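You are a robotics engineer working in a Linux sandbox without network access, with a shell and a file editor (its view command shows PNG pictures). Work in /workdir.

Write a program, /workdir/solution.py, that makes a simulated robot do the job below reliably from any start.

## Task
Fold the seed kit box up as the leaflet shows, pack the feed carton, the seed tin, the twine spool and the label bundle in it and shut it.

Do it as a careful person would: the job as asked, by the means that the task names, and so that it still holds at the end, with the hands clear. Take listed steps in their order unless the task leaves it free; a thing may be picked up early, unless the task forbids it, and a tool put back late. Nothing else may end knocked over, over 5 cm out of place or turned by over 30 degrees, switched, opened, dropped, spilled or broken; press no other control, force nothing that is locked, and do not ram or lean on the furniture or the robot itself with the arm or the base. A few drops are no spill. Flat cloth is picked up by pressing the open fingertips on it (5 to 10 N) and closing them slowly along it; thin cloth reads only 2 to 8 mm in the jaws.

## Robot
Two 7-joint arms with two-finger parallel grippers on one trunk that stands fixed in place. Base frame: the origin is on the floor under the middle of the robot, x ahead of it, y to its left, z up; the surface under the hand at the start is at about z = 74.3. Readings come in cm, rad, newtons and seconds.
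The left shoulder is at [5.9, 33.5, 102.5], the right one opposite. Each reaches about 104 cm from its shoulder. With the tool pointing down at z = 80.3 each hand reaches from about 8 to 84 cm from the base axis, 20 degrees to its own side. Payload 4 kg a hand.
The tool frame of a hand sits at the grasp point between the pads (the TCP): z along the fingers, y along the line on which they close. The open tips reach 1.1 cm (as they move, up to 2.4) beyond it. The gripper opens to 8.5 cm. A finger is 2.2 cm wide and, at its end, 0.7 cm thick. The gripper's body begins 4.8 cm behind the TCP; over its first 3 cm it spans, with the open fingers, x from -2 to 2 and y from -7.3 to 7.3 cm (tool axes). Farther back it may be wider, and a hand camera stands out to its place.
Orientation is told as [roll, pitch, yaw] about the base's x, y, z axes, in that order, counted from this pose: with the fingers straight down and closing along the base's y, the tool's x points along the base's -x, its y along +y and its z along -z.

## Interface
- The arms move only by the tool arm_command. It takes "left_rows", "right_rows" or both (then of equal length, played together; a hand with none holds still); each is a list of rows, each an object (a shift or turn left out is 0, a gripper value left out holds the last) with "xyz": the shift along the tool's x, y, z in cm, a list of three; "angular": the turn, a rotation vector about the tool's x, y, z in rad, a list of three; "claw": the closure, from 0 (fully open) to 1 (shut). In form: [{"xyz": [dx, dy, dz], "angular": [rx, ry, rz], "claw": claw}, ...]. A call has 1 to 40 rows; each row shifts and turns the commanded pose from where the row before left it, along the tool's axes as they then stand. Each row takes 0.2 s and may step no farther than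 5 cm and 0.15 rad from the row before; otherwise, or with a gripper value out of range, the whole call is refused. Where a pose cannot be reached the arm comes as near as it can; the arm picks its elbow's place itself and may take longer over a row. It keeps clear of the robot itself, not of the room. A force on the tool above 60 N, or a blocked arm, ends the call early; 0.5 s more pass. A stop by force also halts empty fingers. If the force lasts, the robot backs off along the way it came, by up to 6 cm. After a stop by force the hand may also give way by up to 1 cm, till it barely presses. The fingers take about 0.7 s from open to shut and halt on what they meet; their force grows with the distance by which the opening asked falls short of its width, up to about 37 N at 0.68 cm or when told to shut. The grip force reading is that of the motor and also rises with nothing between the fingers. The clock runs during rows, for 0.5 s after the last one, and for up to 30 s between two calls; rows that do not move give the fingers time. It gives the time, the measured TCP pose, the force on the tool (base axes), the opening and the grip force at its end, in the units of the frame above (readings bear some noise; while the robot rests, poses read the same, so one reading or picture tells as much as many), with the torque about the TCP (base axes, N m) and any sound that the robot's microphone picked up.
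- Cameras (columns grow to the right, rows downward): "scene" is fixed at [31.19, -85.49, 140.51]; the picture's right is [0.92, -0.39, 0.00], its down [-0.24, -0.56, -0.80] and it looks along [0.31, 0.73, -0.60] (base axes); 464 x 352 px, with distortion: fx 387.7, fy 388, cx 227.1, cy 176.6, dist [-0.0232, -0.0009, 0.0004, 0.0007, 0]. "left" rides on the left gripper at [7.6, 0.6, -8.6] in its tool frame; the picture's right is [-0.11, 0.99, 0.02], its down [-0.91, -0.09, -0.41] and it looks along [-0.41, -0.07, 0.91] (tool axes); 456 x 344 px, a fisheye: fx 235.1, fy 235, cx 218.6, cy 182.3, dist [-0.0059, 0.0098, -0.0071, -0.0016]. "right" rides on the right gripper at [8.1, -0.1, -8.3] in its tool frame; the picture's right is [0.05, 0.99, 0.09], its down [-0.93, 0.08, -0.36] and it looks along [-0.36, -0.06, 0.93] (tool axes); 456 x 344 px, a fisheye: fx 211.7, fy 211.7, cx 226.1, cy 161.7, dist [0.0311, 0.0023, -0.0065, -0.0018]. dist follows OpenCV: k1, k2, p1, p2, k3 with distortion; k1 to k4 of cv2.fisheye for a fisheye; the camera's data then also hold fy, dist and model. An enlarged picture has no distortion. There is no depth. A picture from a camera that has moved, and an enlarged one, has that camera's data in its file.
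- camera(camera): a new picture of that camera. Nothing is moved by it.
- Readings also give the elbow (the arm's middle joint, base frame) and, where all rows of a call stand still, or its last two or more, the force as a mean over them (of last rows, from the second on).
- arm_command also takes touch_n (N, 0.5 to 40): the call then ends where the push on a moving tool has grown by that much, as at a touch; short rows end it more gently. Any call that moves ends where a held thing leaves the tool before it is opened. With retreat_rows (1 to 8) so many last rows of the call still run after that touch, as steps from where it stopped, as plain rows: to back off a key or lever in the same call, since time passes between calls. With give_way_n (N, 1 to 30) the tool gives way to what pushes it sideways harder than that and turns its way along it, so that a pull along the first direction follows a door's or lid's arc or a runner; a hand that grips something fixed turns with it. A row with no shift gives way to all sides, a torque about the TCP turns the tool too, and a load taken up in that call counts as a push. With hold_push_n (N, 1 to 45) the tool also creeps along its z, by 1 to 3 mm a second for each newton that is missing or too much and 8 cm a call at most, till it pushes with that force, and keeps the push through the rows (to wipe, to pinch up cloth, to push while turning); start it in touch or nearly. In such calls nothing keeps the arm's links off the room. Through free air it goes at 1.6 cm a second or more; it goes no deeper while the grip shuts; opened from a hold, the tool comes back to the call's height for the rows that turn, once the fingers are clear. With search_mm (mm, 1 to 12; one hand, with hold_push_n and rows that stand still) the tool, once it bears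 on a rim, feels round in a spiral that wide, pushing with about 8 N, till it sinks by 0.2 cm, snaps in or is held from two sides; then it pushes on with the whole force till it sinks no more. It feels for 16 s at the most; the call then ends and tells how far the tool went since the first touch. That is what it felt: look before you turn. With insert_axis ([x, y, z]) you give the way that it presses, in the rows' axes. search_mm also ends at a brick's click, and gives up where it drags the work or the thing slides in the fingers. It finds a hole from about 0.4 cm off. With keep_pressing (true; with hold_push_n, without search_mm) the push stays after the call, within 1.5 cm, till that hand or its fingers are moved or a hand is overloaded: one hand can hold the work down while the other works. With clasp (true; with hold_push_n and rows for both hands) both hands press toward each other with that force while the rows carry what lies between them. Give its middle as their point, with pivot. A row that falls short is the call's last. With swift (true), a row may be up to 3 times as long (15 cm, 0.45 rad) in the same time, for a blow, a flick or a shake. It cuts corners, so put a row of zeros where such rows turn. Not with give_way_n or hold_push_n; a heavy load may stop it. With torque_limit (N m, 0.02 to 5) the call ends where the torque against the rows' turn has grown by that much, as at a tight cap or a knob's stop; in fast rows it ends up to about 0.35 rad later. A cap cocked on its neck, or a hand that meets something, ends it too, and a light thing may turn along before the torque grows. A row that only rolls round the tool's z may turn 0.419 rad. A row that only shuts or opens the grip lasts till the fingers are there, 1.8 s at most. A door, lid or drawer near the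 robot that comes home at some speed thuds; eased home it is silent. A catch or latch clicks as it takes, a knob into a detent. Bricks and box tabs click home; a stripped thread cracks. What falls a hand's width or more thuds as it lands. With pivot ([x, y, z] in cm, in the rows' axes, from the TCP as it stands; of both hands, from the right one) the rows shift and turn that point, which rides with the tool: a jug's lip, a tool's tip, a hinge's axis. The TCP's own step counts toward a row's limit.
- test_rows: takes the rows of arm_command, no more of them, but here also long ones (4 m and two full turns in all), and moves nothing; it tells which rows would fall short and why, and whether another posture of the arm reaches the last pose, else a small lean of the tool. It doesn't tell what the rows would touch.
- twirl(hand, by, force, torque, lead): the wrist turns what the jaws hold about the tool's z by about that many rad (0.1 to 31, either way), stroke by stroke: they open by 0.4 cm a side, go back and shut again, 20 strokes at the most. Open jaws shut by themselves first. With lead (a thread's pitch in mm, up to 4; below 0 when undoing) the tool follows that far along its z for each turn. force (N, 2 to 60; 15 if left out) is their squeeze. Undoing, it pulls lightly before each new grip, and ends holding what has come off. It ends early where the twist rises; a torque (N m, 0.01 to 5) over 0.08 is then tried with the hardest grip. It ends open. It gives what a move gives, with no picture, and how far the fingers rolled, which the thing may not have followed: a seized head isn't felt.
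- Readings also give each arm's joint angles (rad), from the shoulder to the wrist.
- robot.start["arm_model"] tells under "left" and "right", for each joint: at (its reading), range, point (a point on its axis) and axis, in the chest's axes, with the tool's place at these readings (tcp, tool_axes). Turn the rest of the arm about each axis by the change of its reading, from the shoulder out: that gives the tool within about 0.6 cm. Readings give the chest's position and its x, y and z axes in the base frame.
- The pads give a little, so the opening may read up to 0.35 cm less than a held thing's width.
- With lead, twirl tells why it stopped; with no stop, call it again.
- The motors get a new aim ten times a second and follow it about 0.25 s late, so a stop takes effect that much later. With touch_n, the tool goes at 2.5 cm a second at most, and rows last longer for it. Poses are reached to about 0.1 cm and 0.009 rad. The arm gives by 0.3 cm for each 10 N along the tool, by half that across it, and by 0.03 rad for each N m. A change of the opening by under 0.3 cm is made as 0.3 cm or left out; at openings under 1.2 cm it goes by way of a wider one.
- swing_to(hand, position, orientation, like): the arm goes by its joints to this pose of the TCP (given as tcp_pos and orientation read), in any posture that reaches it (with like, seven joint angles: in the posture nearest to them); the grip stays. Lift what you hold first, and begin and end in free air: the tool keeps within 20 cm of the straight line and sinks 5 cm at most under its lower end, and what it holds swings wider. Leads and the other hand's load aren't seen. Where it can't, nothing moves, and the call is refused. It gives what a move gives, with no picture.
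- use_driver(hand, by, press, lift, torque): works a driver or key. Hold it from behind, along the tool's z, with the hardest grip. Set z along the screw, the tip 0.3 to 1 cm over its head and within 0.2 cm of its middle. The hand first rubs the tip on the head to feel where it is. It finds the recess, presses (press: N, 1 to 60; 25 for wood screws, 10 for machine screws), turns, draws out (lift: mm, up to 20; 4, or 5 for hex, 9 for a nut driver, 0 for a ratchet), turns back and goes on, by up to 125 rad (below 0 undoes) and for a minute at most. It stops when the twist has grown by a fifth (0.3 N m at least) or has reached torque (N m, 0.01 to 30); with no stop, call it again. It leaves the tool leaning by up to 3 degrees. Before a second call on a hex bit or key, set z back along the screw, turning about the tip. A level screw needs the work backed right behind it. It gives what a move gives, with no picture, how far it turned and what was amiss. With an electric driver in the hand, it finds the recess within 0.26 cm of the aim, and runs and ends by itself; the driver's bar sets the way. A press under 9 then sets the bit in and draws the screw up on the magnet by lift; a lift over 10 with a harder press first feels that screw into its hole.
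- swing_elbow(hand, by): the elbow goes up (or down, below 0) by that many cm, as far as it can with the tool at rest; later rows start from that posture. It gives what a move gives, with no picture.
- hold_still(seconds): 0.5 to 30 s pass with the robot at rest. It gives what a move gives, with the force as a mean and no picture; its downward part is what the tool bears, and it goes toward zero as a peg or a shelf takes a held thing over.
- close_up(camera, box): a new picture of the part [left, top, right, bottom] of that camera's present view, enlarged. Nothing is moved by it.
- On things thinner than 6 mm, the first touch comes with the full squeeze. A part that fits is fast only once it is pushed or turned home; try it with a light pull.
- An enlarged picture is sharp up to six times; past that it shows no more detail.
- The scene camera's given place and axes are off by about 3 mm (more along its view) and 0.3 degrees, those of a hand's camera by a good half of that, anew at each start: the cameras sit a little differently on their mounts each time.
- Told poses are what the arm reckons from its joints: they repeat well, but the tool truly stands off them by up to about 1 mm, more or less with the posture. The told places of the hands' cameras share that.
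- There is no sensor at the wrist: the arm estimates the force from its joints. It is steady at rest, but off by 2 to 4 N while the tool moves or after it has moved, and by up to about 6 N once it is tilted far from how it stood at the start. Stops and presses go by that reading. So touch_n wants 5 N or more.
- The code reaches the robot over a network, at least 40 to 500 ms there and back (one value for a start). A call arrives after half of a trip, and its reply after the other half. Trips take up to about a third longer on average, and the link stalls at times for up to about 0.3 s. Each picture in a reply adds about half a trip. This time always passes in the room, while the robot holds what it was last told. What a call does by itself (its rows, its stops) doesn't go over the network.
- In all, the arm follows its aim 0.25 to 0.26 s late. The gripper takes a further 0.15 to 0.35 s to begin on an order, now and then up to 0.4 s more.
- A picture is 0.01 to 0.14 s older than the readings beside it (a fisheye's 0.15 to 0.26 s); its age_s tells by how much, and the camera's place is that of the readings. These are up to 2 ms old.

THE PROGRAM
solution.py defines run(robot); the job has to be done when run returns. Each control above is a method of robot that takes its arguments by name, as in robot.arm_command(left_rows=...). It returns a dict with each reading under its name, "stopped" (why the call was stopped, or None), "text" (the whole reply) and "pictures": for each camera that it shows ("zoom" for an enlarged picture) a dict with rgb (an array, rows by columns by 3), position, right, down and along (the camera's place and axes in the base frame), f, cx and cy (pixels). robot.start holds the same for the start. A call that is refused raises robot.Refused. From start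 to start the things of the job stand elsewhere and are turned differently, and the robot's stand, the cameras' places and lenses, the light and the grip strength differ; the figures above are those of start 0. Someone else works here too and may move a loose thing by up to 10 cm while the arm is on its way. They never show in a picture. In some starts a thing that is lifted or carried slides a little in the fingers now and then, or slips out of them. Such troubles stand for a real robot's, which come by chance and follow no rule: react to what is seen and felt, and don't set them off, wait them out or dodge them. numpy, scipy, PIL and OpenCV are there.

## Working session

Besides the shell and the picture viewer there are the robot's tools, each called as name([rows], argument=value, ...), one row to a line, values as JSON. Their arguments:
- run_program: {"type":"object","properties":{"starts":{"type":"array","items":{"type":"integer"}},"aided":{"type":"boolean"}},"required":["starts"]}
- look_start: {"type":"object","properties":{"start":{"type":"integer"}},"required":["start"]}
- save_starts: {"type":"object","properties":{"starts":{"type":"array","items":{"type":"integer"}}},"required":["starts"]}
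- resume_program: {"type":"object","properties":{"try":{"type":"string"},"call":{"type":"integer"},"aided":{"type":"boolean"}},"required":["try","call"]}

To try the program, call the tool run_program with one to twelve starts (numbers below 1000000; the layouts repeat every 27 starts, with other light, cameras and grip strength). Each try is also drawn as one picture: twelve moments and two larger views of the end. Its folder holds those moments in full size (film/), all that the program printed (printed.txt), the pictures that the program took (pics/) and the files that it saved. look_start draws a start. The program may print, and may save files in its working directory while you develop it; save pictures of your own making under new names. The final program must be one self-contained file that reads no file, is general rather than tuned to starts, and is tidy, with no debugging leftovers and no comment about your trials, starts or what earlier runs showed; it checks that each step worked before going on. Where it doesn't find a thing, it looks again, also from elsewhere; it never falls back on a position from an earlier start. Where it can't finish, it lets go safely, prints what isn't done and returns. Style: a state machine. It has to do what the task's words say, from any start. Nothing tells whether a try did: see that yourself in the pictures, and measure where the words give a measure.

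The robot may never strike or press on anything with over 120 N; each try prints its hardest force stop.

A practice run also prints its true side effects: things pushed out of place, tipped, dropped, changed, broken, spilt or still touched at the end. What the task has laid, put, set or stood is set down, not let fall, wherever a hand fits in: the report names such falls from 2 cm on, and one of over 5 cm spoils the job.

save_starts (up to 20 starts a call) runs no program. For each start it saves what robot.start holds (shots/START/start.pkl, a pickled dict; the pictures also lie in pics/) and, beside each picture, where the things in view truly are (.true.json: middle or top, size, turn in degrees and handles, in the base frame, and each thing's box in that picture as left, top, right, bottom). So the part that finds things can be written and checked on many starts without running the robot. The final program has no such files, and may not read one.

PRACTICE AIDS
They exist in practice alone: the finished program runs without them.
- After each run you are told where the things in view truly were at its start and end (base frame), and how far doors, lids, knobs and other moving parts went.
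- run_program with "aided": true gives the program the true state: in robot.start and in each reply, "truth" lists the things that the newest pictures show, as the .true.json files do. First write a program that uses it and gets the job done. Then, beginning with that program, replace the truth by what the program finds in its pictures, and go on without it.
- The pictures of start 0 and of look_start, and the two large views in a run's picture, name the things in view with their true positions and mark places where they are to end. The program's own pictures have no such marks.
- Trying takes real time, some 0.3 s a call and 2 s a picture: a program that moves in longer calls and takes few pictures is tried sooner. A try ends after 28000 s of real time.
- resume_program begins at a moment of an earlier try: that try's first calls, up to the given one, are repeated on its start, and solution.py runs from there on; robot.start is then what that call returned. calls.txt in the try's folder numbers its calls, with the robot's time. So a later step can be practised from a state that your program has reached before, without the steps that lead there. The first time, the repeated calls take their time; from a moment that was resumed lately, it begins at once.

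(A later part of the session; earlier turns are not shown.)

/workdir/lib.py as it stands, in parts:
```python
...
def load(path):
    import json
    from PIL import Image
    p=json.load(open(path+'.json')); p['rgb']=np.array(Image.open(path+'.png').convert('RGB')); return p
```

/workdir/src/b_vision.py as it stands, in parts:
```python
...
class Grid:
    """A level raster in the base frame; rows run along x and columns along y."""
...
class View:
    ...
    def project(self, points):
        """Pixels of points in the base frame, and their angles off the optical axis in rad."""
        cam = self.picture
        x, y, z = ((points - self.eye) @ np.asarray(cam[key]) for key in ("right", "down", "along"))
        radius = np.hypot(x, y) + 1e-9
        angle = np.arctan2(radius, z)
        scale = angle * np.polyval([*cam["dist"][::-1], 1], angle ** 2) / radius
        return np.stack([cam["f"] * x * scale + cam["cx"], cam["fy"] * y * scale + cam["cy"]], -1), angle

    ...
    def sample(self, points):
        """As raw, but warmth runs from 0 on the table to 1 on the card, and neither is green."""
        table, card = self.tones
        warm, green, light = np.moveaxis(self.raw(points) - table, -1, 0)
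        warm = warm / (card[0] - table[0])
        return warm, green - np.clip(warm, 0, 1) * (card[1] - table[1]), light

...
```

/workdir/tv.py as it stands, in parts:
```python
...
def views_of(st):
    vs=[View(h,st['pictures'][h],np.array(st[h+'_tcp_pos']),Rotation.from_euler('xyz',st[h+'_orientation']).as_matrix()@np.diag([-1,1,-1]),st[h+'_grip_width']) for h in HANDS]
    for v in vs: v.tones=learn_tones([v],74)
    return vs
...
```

View /workdir/v/m.png

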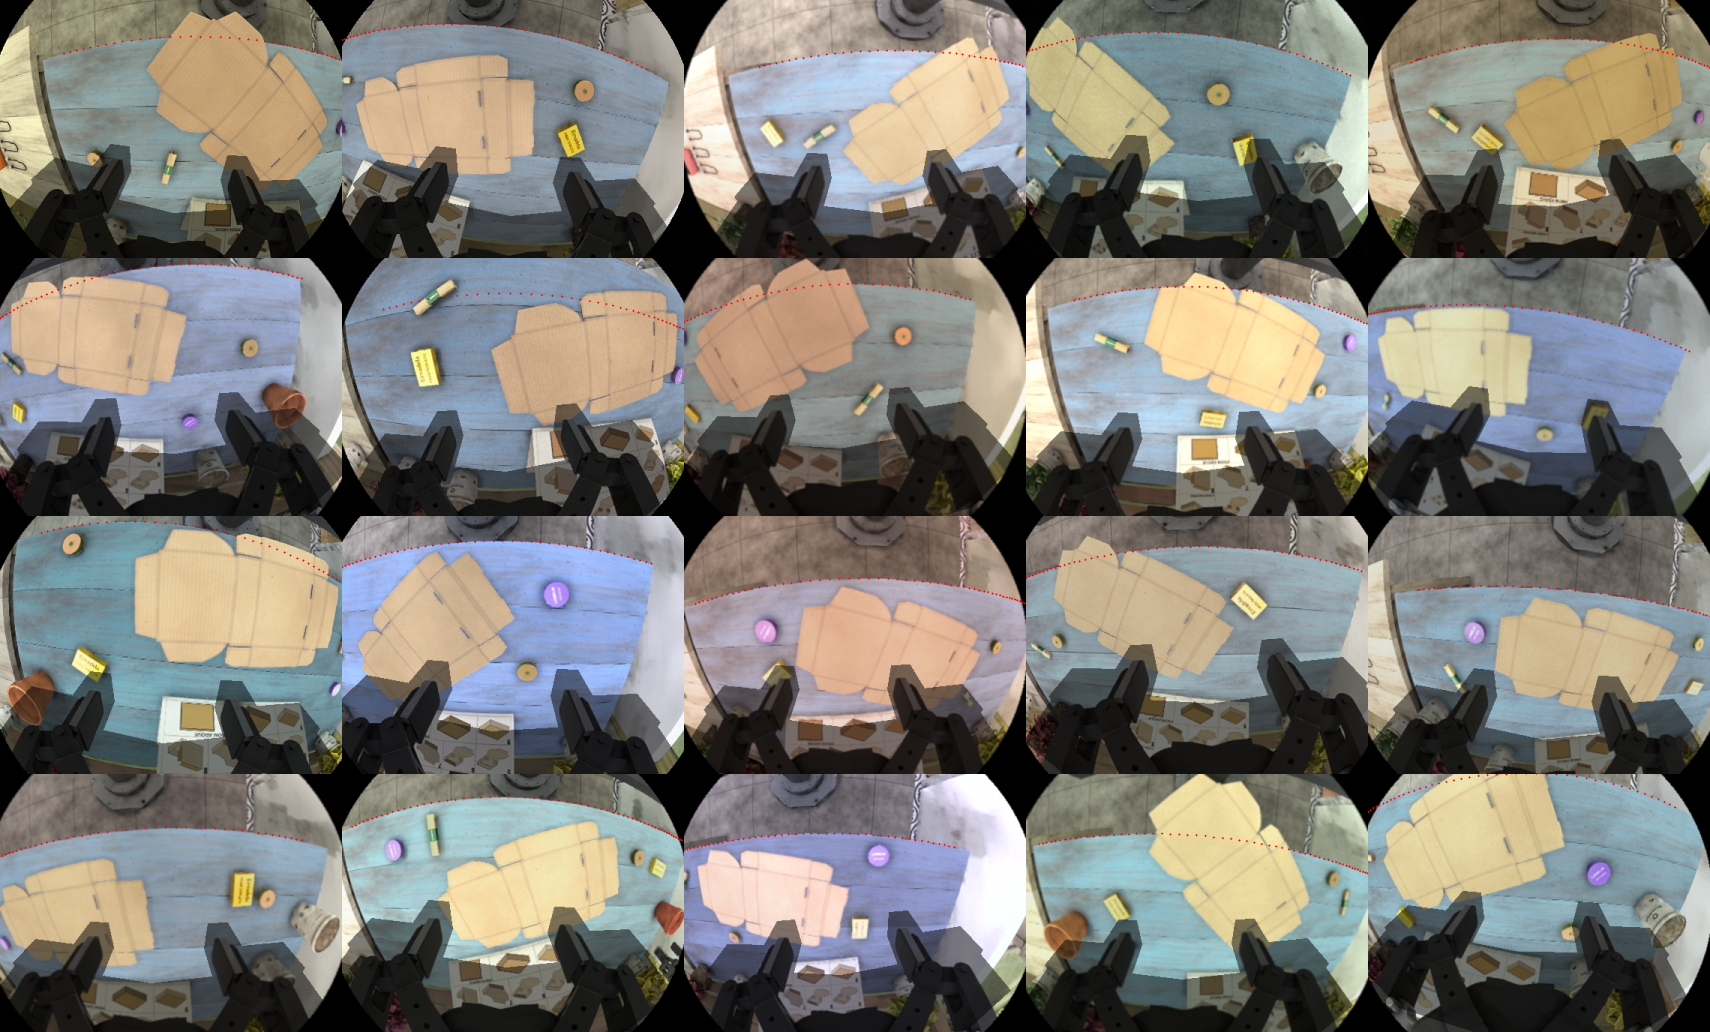

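```bash
cd /workdir
sed -i 's/+ cam\["cx"\], cam\["fy"\] \* y \* scale + cam\["cy"\]\], -1), angle/+ cam["cx"], cam["fy"] * y * scale + cam["cy"]], -1) - 0.5, angle/' src/b_vision.py && cat > t.py <<'E'
from tv import *
R=pickle.load(open('v/layouts.pkl','rb'));tiles=[]
for s,k in ((1,1),(2,1),(9,1),(12,1),(17,0),(7,0),(13,1),(18,0),(11,1),(0,0),(8,1),(10,1)):
    v=views_of(pickle.load(open(f'shots/{s}/start.pkl','rb')))[k];g=Grid((56,32*(1-2*k),R[s][0][2]+1.9),(24,34),.25)
    w,gr,l=[ndimage.gaussian_filter(a,1) for a in v.sample(g.points)]
    a=cv2.applyColorMap(np.clip(np.nan_to_num(w)*160+40,0,255).astype(np.uint8),cv2.COLORMAP_TURBO);b=cv2.applyColorMap(np.clip(np.nan_to_num(gr)*640+128,0,255).astype(np.uint8),cv2.COLORMAP_TURBO)
    tiles.append(np.hstack([a,b]))
cv2.imwrite('v/m.png',np.vstack([np.hstack(tiles[i:i+3]) for i in range(0,12,3)]))
E
python3 t.py
```

```text
(no output)
```

View /workdir/v/m.png

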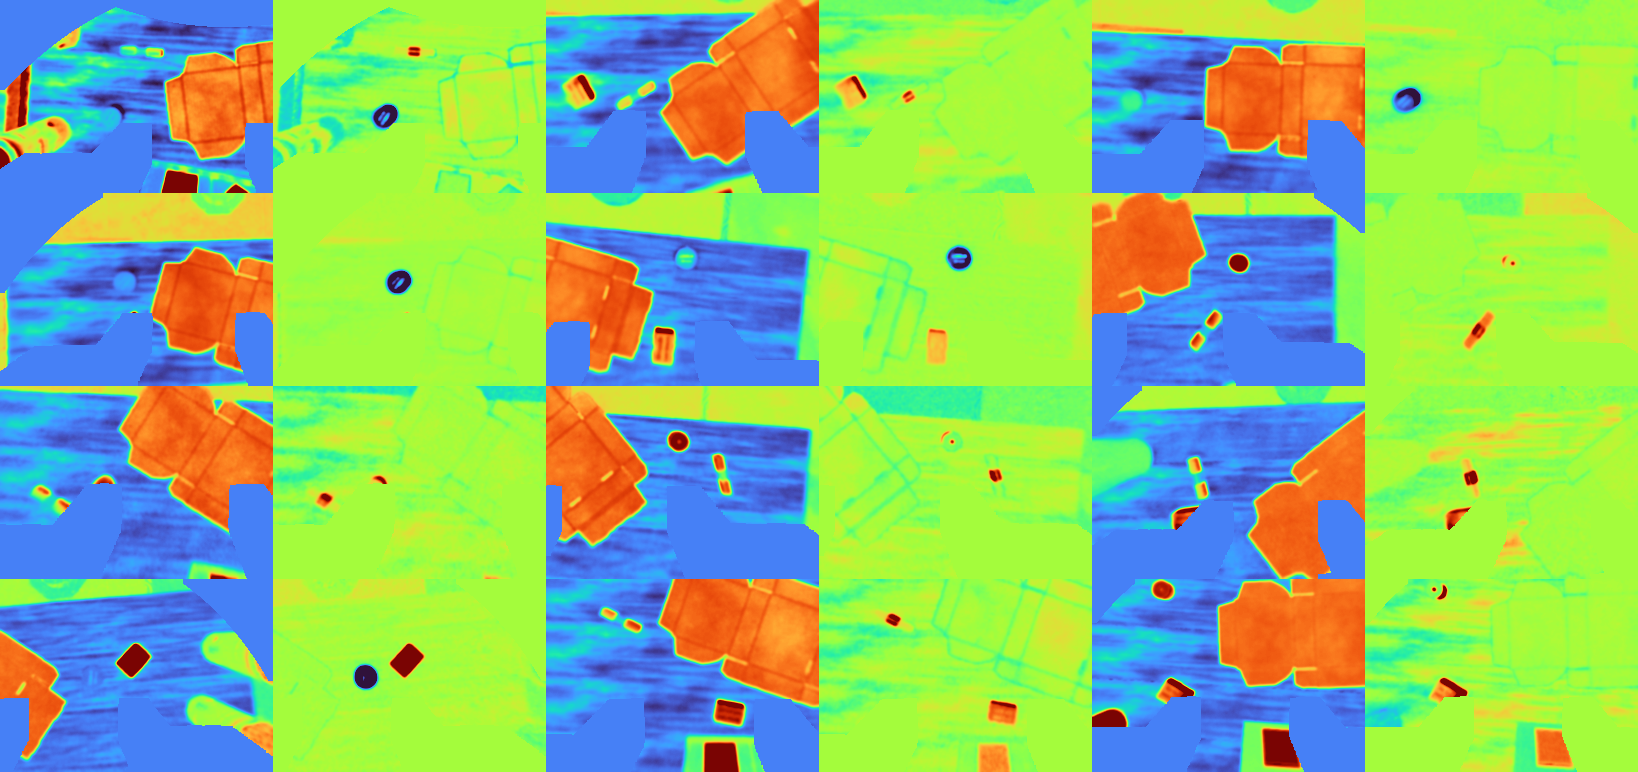

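```bash
cd /workdir && ls && wc -l src/*.py *.py
```

```text
core.py
exp.py
g.py
kin.py
lib.py
mont.py
pics
rect.py
runs
shots
solution.py
src
start0
steps.py
steps_043.py
t.py
top.py
tv.py
v
  118 src/a_model.py
  194 src/b_vision.py
  103 core.py
    4 exp.py
   18 g.py
   12 kin.py
   21 lib.py
   11 mont.py
   27 rect.py
  261 solution.py
  154 steps.py
  154 steps_043.py
    8 t.py
   19 top.py
   27 tv.py
 1131 total
```

```bash
cd /workdir && cat src/a_model.py src/b_vision.py
```

```text
"""Folds the seed kit box as its leaflet shows, packs it and shuts it.

Lengths are in cm and angles in degrees.  The box frame has its origin on the table under the
middle of the base: u points to the roll-over front wall, v to the robot's side and z up.
"""
import cv2
import numpy as np
from scipy import ndimage
from scipy.optimize import least_squares
from scipy.spatial.transform import Rotation

U, V, Z = np.eye(3)
HANDS = ("left", "right")


def sin(angle):
    return np.sin(np.radians(angle))


def cos(angle):
    return np.cos(np.radians(angle))


def wrap(angle):
    return (angle + 180) % 360 - 180


def bearing(vector):
    return np.degrees(np.arctan2(vector[1], vector[0]))


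def spin(axis, angle):
    return Rotation.from_rotvec(np.radians(angle) * axis).as_matrix()


def ray(angle):
    """The direction that rises from +u by this angle."""
    return cos(angle) * U + sin(angle) * Z


class Setback(Exception):
    """A step did not work out."""


# ---------------------------------------------------------------------------- the box

HALF = 0.135                          # half the card's thickness
BASE_U, BASE_V = 8.16, 9.65           # the creases round the base
EAR_U, WING_V = 7.83, 9.21            # the creases of the ears and of the wings
WALL, WALL_TOP, LID = 5.3, 0.69, 15.28
RIM = WALL + 2 * HALF


def band(u0, u1, v0, v1):
    return [(u0, -v0), (u1, -v1), (u1, v1), (u0, v0)]


def die_line():
    """For each panel: its parent, the way it points when flat, its crease and its outline."""
    panels = {
        "base": (None, U, 0, band(-BASE_U, BASE_U, BASE_V, BASE_V)),
        "front": ("base", U, BASE_U, band(BASE_U, 13.46, 9.7, 9.7)),
        "top": ("front", U, 13.46, band(13.46, 14.15, 9.4, 9.4)),
        "inner": ("top", U, 14.15, band(14.15, 19.2, 9.35, 9.05)),
        "back": ("base", -U, BASE_U, band(-BASE_U, -13.47, 9.7, 9.7)),
        "lid": ("back", -U, 13.47, band(-13.47, -28.75, WING_V, WING_V)),
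        "flap": ("lid", -U, 28.75, band(-28.75, -33.2, 8.75, 7.55)),
    }
    side = np.array([(-EAR_U, BASE_V), (EAR_U, BASE_V), (EAR_U, 14.97), (-EAR_U, 14.97)])
    ear = np.array([(EAR_U, 9.95), (13.75, 9.95), (13.75, 13.8), (11.8, 14.8), (EAR_U, 14.8)])
    wing = np.array([(14.1, WING_V), (14.25, 10), (14.9, 11), (16.1, 12.1), (17.5, 12.95),
                     (19, 13.7), (26.3, 13.7), (28.05, WING_V)])
    for s in (-1, 1):
        panels["side", s] = ("base", s * V, BASE_V, side * (1, s))
        panels["front ear", s] = (("side", s), U, EAR_U, ear * (1, s))
        panels["back ear", s] = (("side", s), -U, EAR_U, ear * (-1, s))
        panels["wing", s] = ("lid", s * V, WING_V, wing * (-1, s))
    return panels


PANELS = die_line()


class Box:
    """Where the box is and how far its creases are folded."""

    def __init__(self, origin, heading, folds):
        self.origin, self.heading, self.folds = np.array(origin, float), heading, folds
        self.mirror = 1 if sin(heading) > 0 else -1
        self.axes = spin(Z, heading) * (1, self.mirror, 1)

    def moved(self, x, y, heading):
        return Box((x, y, self.origin[2]), heading, self.folds)

    def to_base(self, points):
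        return self.origin + np.asarray(points, float) @ self.axes.T

    def from_base(self, points):
        return (points - self.origin) @ self.axes

    def gap_to(self, other):
        """The farthest that a corner of the base lies from its place in the other box."""
        corners = np.pad(PANELS["base"][3], ((0, 0), (0, 1)))
        return np.linalg.norm(self.to_base(corners) - other.to_base(corners), axis=1).max()

    def slabs(self):
        """The corners of both faces of each panel, in the box frame."""
        frames, slabs = {None: (np.eye(3), np.zeros(3))}, {}
        for name, (parent, way, crease, outline) in PANELS.items():
            turn = spin(np.cross(way, Z), self.folds.get(name, 0))
            pivot = crease * way + HALF * Z
            axes, shift = frames[parent]
            axes, shift = frames[name] = axes @ turn, shift + axes @ (pivot - turn @ pivot)
            faces = np.array([[(u, v, z) for u, v in outline] for z in (0, 2 * HALF)])
            slabs[name] = faces @ axes.T + shift
        return slabs


# ---------------------------------------------------------------------------- seeing

class Grid:
    """A level raster in the base frame; rows run along x and columns along y."""

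    def __init__(self, middle, reach, cell):
        self.z, self.cell = middle[2], cell
        self.low = np.asarray(middle[:2]) - reach
        ticks = [self.low[i] + np.arange(0, 2 * reach[i] + cell / 2, cell) for i in (0, 1)]
        x, y = np.meshgrid(*ticks, indexing="ij")
        self.points = np.dstack([x, y, np.full_like(x, self.z)])

    def fill(self, shapes):
        """The cells inside the convex hull of any of these sets of points."""
        mask = np.zeros(self.points.shape[:2], np.uint8)
        for points in shapes:
            cells = (points[..., :2].reshape(-1, 2) - self.low) / self.cell
            hull = cv2.convexHull(np.round(cells[:, ::-1] * 16).astype(np.int32))
            cv2.fillConvexPoly(mask, hull, 1, shift=4)
        return mask > 0

    def distance(self, mask):
        """How far each cell is from the mask."""
        free = (~mask).astype(np.uint8)
        return cv2.distanceTransform(free, cv2.DIST_L2, 5) * self.cell

    def read(self, image, points):
        cells = np.moveaxis((points[..., :2] - self.low) / self.cell, -1, 0)
        return ndimage.map_coordinates(image, cells, order=0, mode="nearest")


def table_grid(z, cell):
    return Grid((58, 0, z), (42, 72), cell)


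class View:
    """A picture from a hand's fisheye camera, with the hand's own fingers left out."""

    def __init__(self, hand, picture, tcp, axes, opening):
        self.hand, self.picture, self.tool_axes = hand, picture, axes
        self.eye = np.array(picture["position"], float)
        self.tones = None
        red, green, blue = np.moveaxis(np.log(picture["rgb"].astype(np.float32) + 6), -1, 0)
        self.colours = np.dstack([red - blue, green - (red + blue) / 2, green])
        hidden = np.zeros(red.shape, np.uint8)
        pad = opening / 2
        parts = [(1.3, (pad - 0.2, pad + 1.5), (-2.5, 2.6)), (2.1, (pad - 0.2, pad + 4), (-4, -1.5)),
                 (2.3, (0, 7.6), (-7, -4))]
        for side in (-1, 1):
            for half, ys, zs in parts:
                corners = np.array([(x, side * y, z) for x in (-half, half) for y in ys for z in zs])
                pixels = self.project(tcp + corners @ axes.T)[0]
                cv2.fillConvexPoly(hidden, cv2.convexHull(pixels.astype(np.int32)), 1)
        self.colours[hidden > 0] = np.nan

    def project(self, points):
        """Pixels of points in the base frame, and their angles off the optical axis in rad."""
        cam = self.picture
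        x, y, z = ((points - self.eye) @ np.asarray(cam[key]) for key in ("right", "down", "along"))
        radius = np.hypot(x, y) + 1e-9
        angle = np.arctan2(radius, z)
        scale = angle * np.polyval([*cam["dist"][::-1], 1], angle ** 2) / radius
        return np.stack([cam["f"] * x * scale + cam["cx"], cam["fy"] * y * scale + cam["cy"]], -1) - 0.5, angle

    def raw(self, points):
        """Warmth, greenness and brightness at an array of points; nan where they are unseen."""
        pixels, angle = self.project(points)
        pixels[angle > 0.98] = -9
        return cv2.remap(self.colours, pixels.astype(np.float32), None, cv2.INTER_LINEAR,
                         borderValue=(np.nan,) * 3)

    def sample(self, points):
        """As raw, but warmth runs from 0 on the table to 1 on the card, and neither is green."""
        table, card = self.tones
        warm, green, light = np.moveaxis(self.raw(points) - table, -1, 0)
        warm = warm / (card[0] - table[0])
        return warm, green - np.clip(warm, 0, 1) * (card[1] - table[1]), light

    def cast(self, points, z):
        """Where the lines of sight through these points meet the level z."""
        drop = np.maximum(self.eye[2] - points[..., 2:], 1)
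        return self.eye + (points - self.eye) * (self.eye[2] - z) / drop

    def silhouette(self, box, grid):
        return grid.fill(self.cast(box.to_base(slab), grid.z) for slab in box.slabs().values())


def learn_tones(views, z):
    """The colours of the table and of the card, the two commonest ones, as one camera sees them."""
    points = Grid((54, 0, z), (20, 40), 0.5).points
    colours = np.concatenate([view.raw(points).reshape(-1, 3) for view in views])
    colours = colours[np.isfinite(colours[:, 0])]
    cold, warm = np.percentile(colours[:, 0], [8, 92])
    third = (warm - cold) / 3
    return (np.median(colours[colours[:, 0] < cold + third], axis=0),
            np.median(colours[colours[:, 0] > warm - third], axis=0))


def search_box(views, guess, headings, reach):
    """The rough place within reach of the guess where the box's outline suits the pictures best."""
    inner = Grid(guess.origin, (39, 39), 0.5)
    outer = Grid(guess.origin, (39 + reach, 39 + reach), 0.5)
    cards = [np.nan_to_num(np.clip(4 * (view.sample(outer.points)[0] - 0.7), -1, 1)) for view in views]
    best, found = -np.inf, guess
    for heading in headings:
        box = guess.moved(*guess.origin[:2], heading)
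        score = 0
        for view, card in zip(views, cards):
            mask = view.silhouette(box, inner)
            pattern = 2.0 * mask - (inner.distance(mask) < 3)
            score = score + cv2.matchTemplate(np.float32(card), np.float32(pattern), cv2.TM_CCORR)
        if score.max() > best:
            shift = np.array(np.unravel_index(score.argmax(), score.shape)) * outer.cell - reach
            best, found = score.max(), box.moved(*(box.origin[:2] + shift), heading)
    return found


def outline_points(view, box, skip):
    """Points of the box that lie on its outline in this view, and the outward normals there."""
    grid = Grid(box.origin, (50, 50), 0.25)
    clear = grid.distance(view.silhouette(box, grid))
    points, normals = [np.zeros((0, 3))], [np.zeros((0, 3))]
    for name, slab in box.slabs().items():
        if name in skip:
            continue
        seen = view.cast(box.to_base(slab), grid.z)
        for i in range(slab.shape[1]):
            along = seen[1, i] - seen[1, i - 1]
            count = int(np.linalg.norm(along) / 0.7)
            if count == 0:
                continue
            share = (np.arange(count)[:, None] + 0.5) / count
            for normal in np.outer((-1, 1), np.cross(along, Z)) / np.linalg.norm(along):
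                face = slab[np.argmax(seen[:, i] @ normal)]
                edge = face[i - 1] + share * (face[i] - face[i - 1])
                free = grid.read(clear, view.cast(box.to_base(edge), grid.z) + 1.2 * normal) > 0.9
                points.append(edge[free])
                normals.append(np.tile(normal, (free.sum(), 1)))
    return np.concatenate(points), np.concatenate(normals)


def match_outline(view, box, skip, span):
    """Outline points, their normals, where the picture shows them, and how many were in view."""
    points, normals = outline_points(view, box, skip)
    offsets = np.arange(-span - 0.3, span + 0.31, 0.05)
    lines = view.cast(box.to_base(points), box.origin[2])[:, None] + offsets[:, None] * normals[:, None]
    warm = view.sample(lines)[0]
    visible = np.isfinite(warm).all(axis=1)
    warm = np.clip(np.nan_to_num(warm), 0, 1.1)
    fall = -ndimage.gaussian_filter1d(warm, 3, axis=1, order=1)
    rows, at = np.arange(len(points)), fall[:, 6:-6].argmax(axis=1) + 6
    inside, outside = warm[rows, at - 6], warm[rows, at + 6]
    good = visible & (inside > 0.65) & (inside - outside > 0.25)
    return points[good], normals[good], lines[rows, at][good], visible.sum()


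def fit_box(views, box, skip=(), free_height=False):
    """Fits the outline to the pictures; gives the box and the share of the outline that agrees."""
    def placed(x):
        return Box((x[0], x[1], x[3] if free_height else box.origin[2]), x[2], box.folds)

    def misses(x):
        trial = placed(x)
        return np.concatenate([
            ((view.cast(trial.to_base(points), box.origin[2]) - seen) * normals).sum(axis=1)
            for view, (points, normals, seen, _) in zip(views, matches)])

    for span in (1.5, 1.0, 0.6, 0.6):
        matches = [match_outline(view, box, skip, span) for view in views]
        if sum(len(match[0]) for match in matches) < 20:
            return box, 0.0
        fit = least_squares(misses, [*box.origin[:2], box.heading, box.origin[2]],
                            loss="cauchy", f_scale=span / 4)
        box = placed(fit.x)
    return box, (np.abs(fit.fun) < 0.35).sum() / sum(match[3] for match in matches)


def find_table_edge(views, box):
    """The table's near edge as the line x = edge[0] * y + edge[1]."""
    grid = Grid((38, 0, box.origin[2]), (20, 50), 0.2)
    steps = 0
    for view in views:
        warm = np.clip(view.sample(grid.points)[0], -0.1, 0.6)
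        warm[grid.distance(view.silhouette(box, grid)) < 1] = np.nan
        for width in (1.5, 6):
            steps = steps - width * np.nan_to_num(ndimage.gaussian_filter1d(warm, width, 0, 1, truncate=2))
    ys, xs = grid.points[0, :, 1], np.arange(22, 54, 0.1)
    slopes = np.arange(-0.2, 0.2, 0.004)
    scores = [grid.read(steps, np.dstack(np.broadcast_arrays(xs[:, None] + slope * ys, ys))).sum(axis=1)
              for slope in slopes]
    i, j = np.unravel_index(np.argmax(scores), np.shape(scores))
    return np.array([slopes[i], xs[j]])
```

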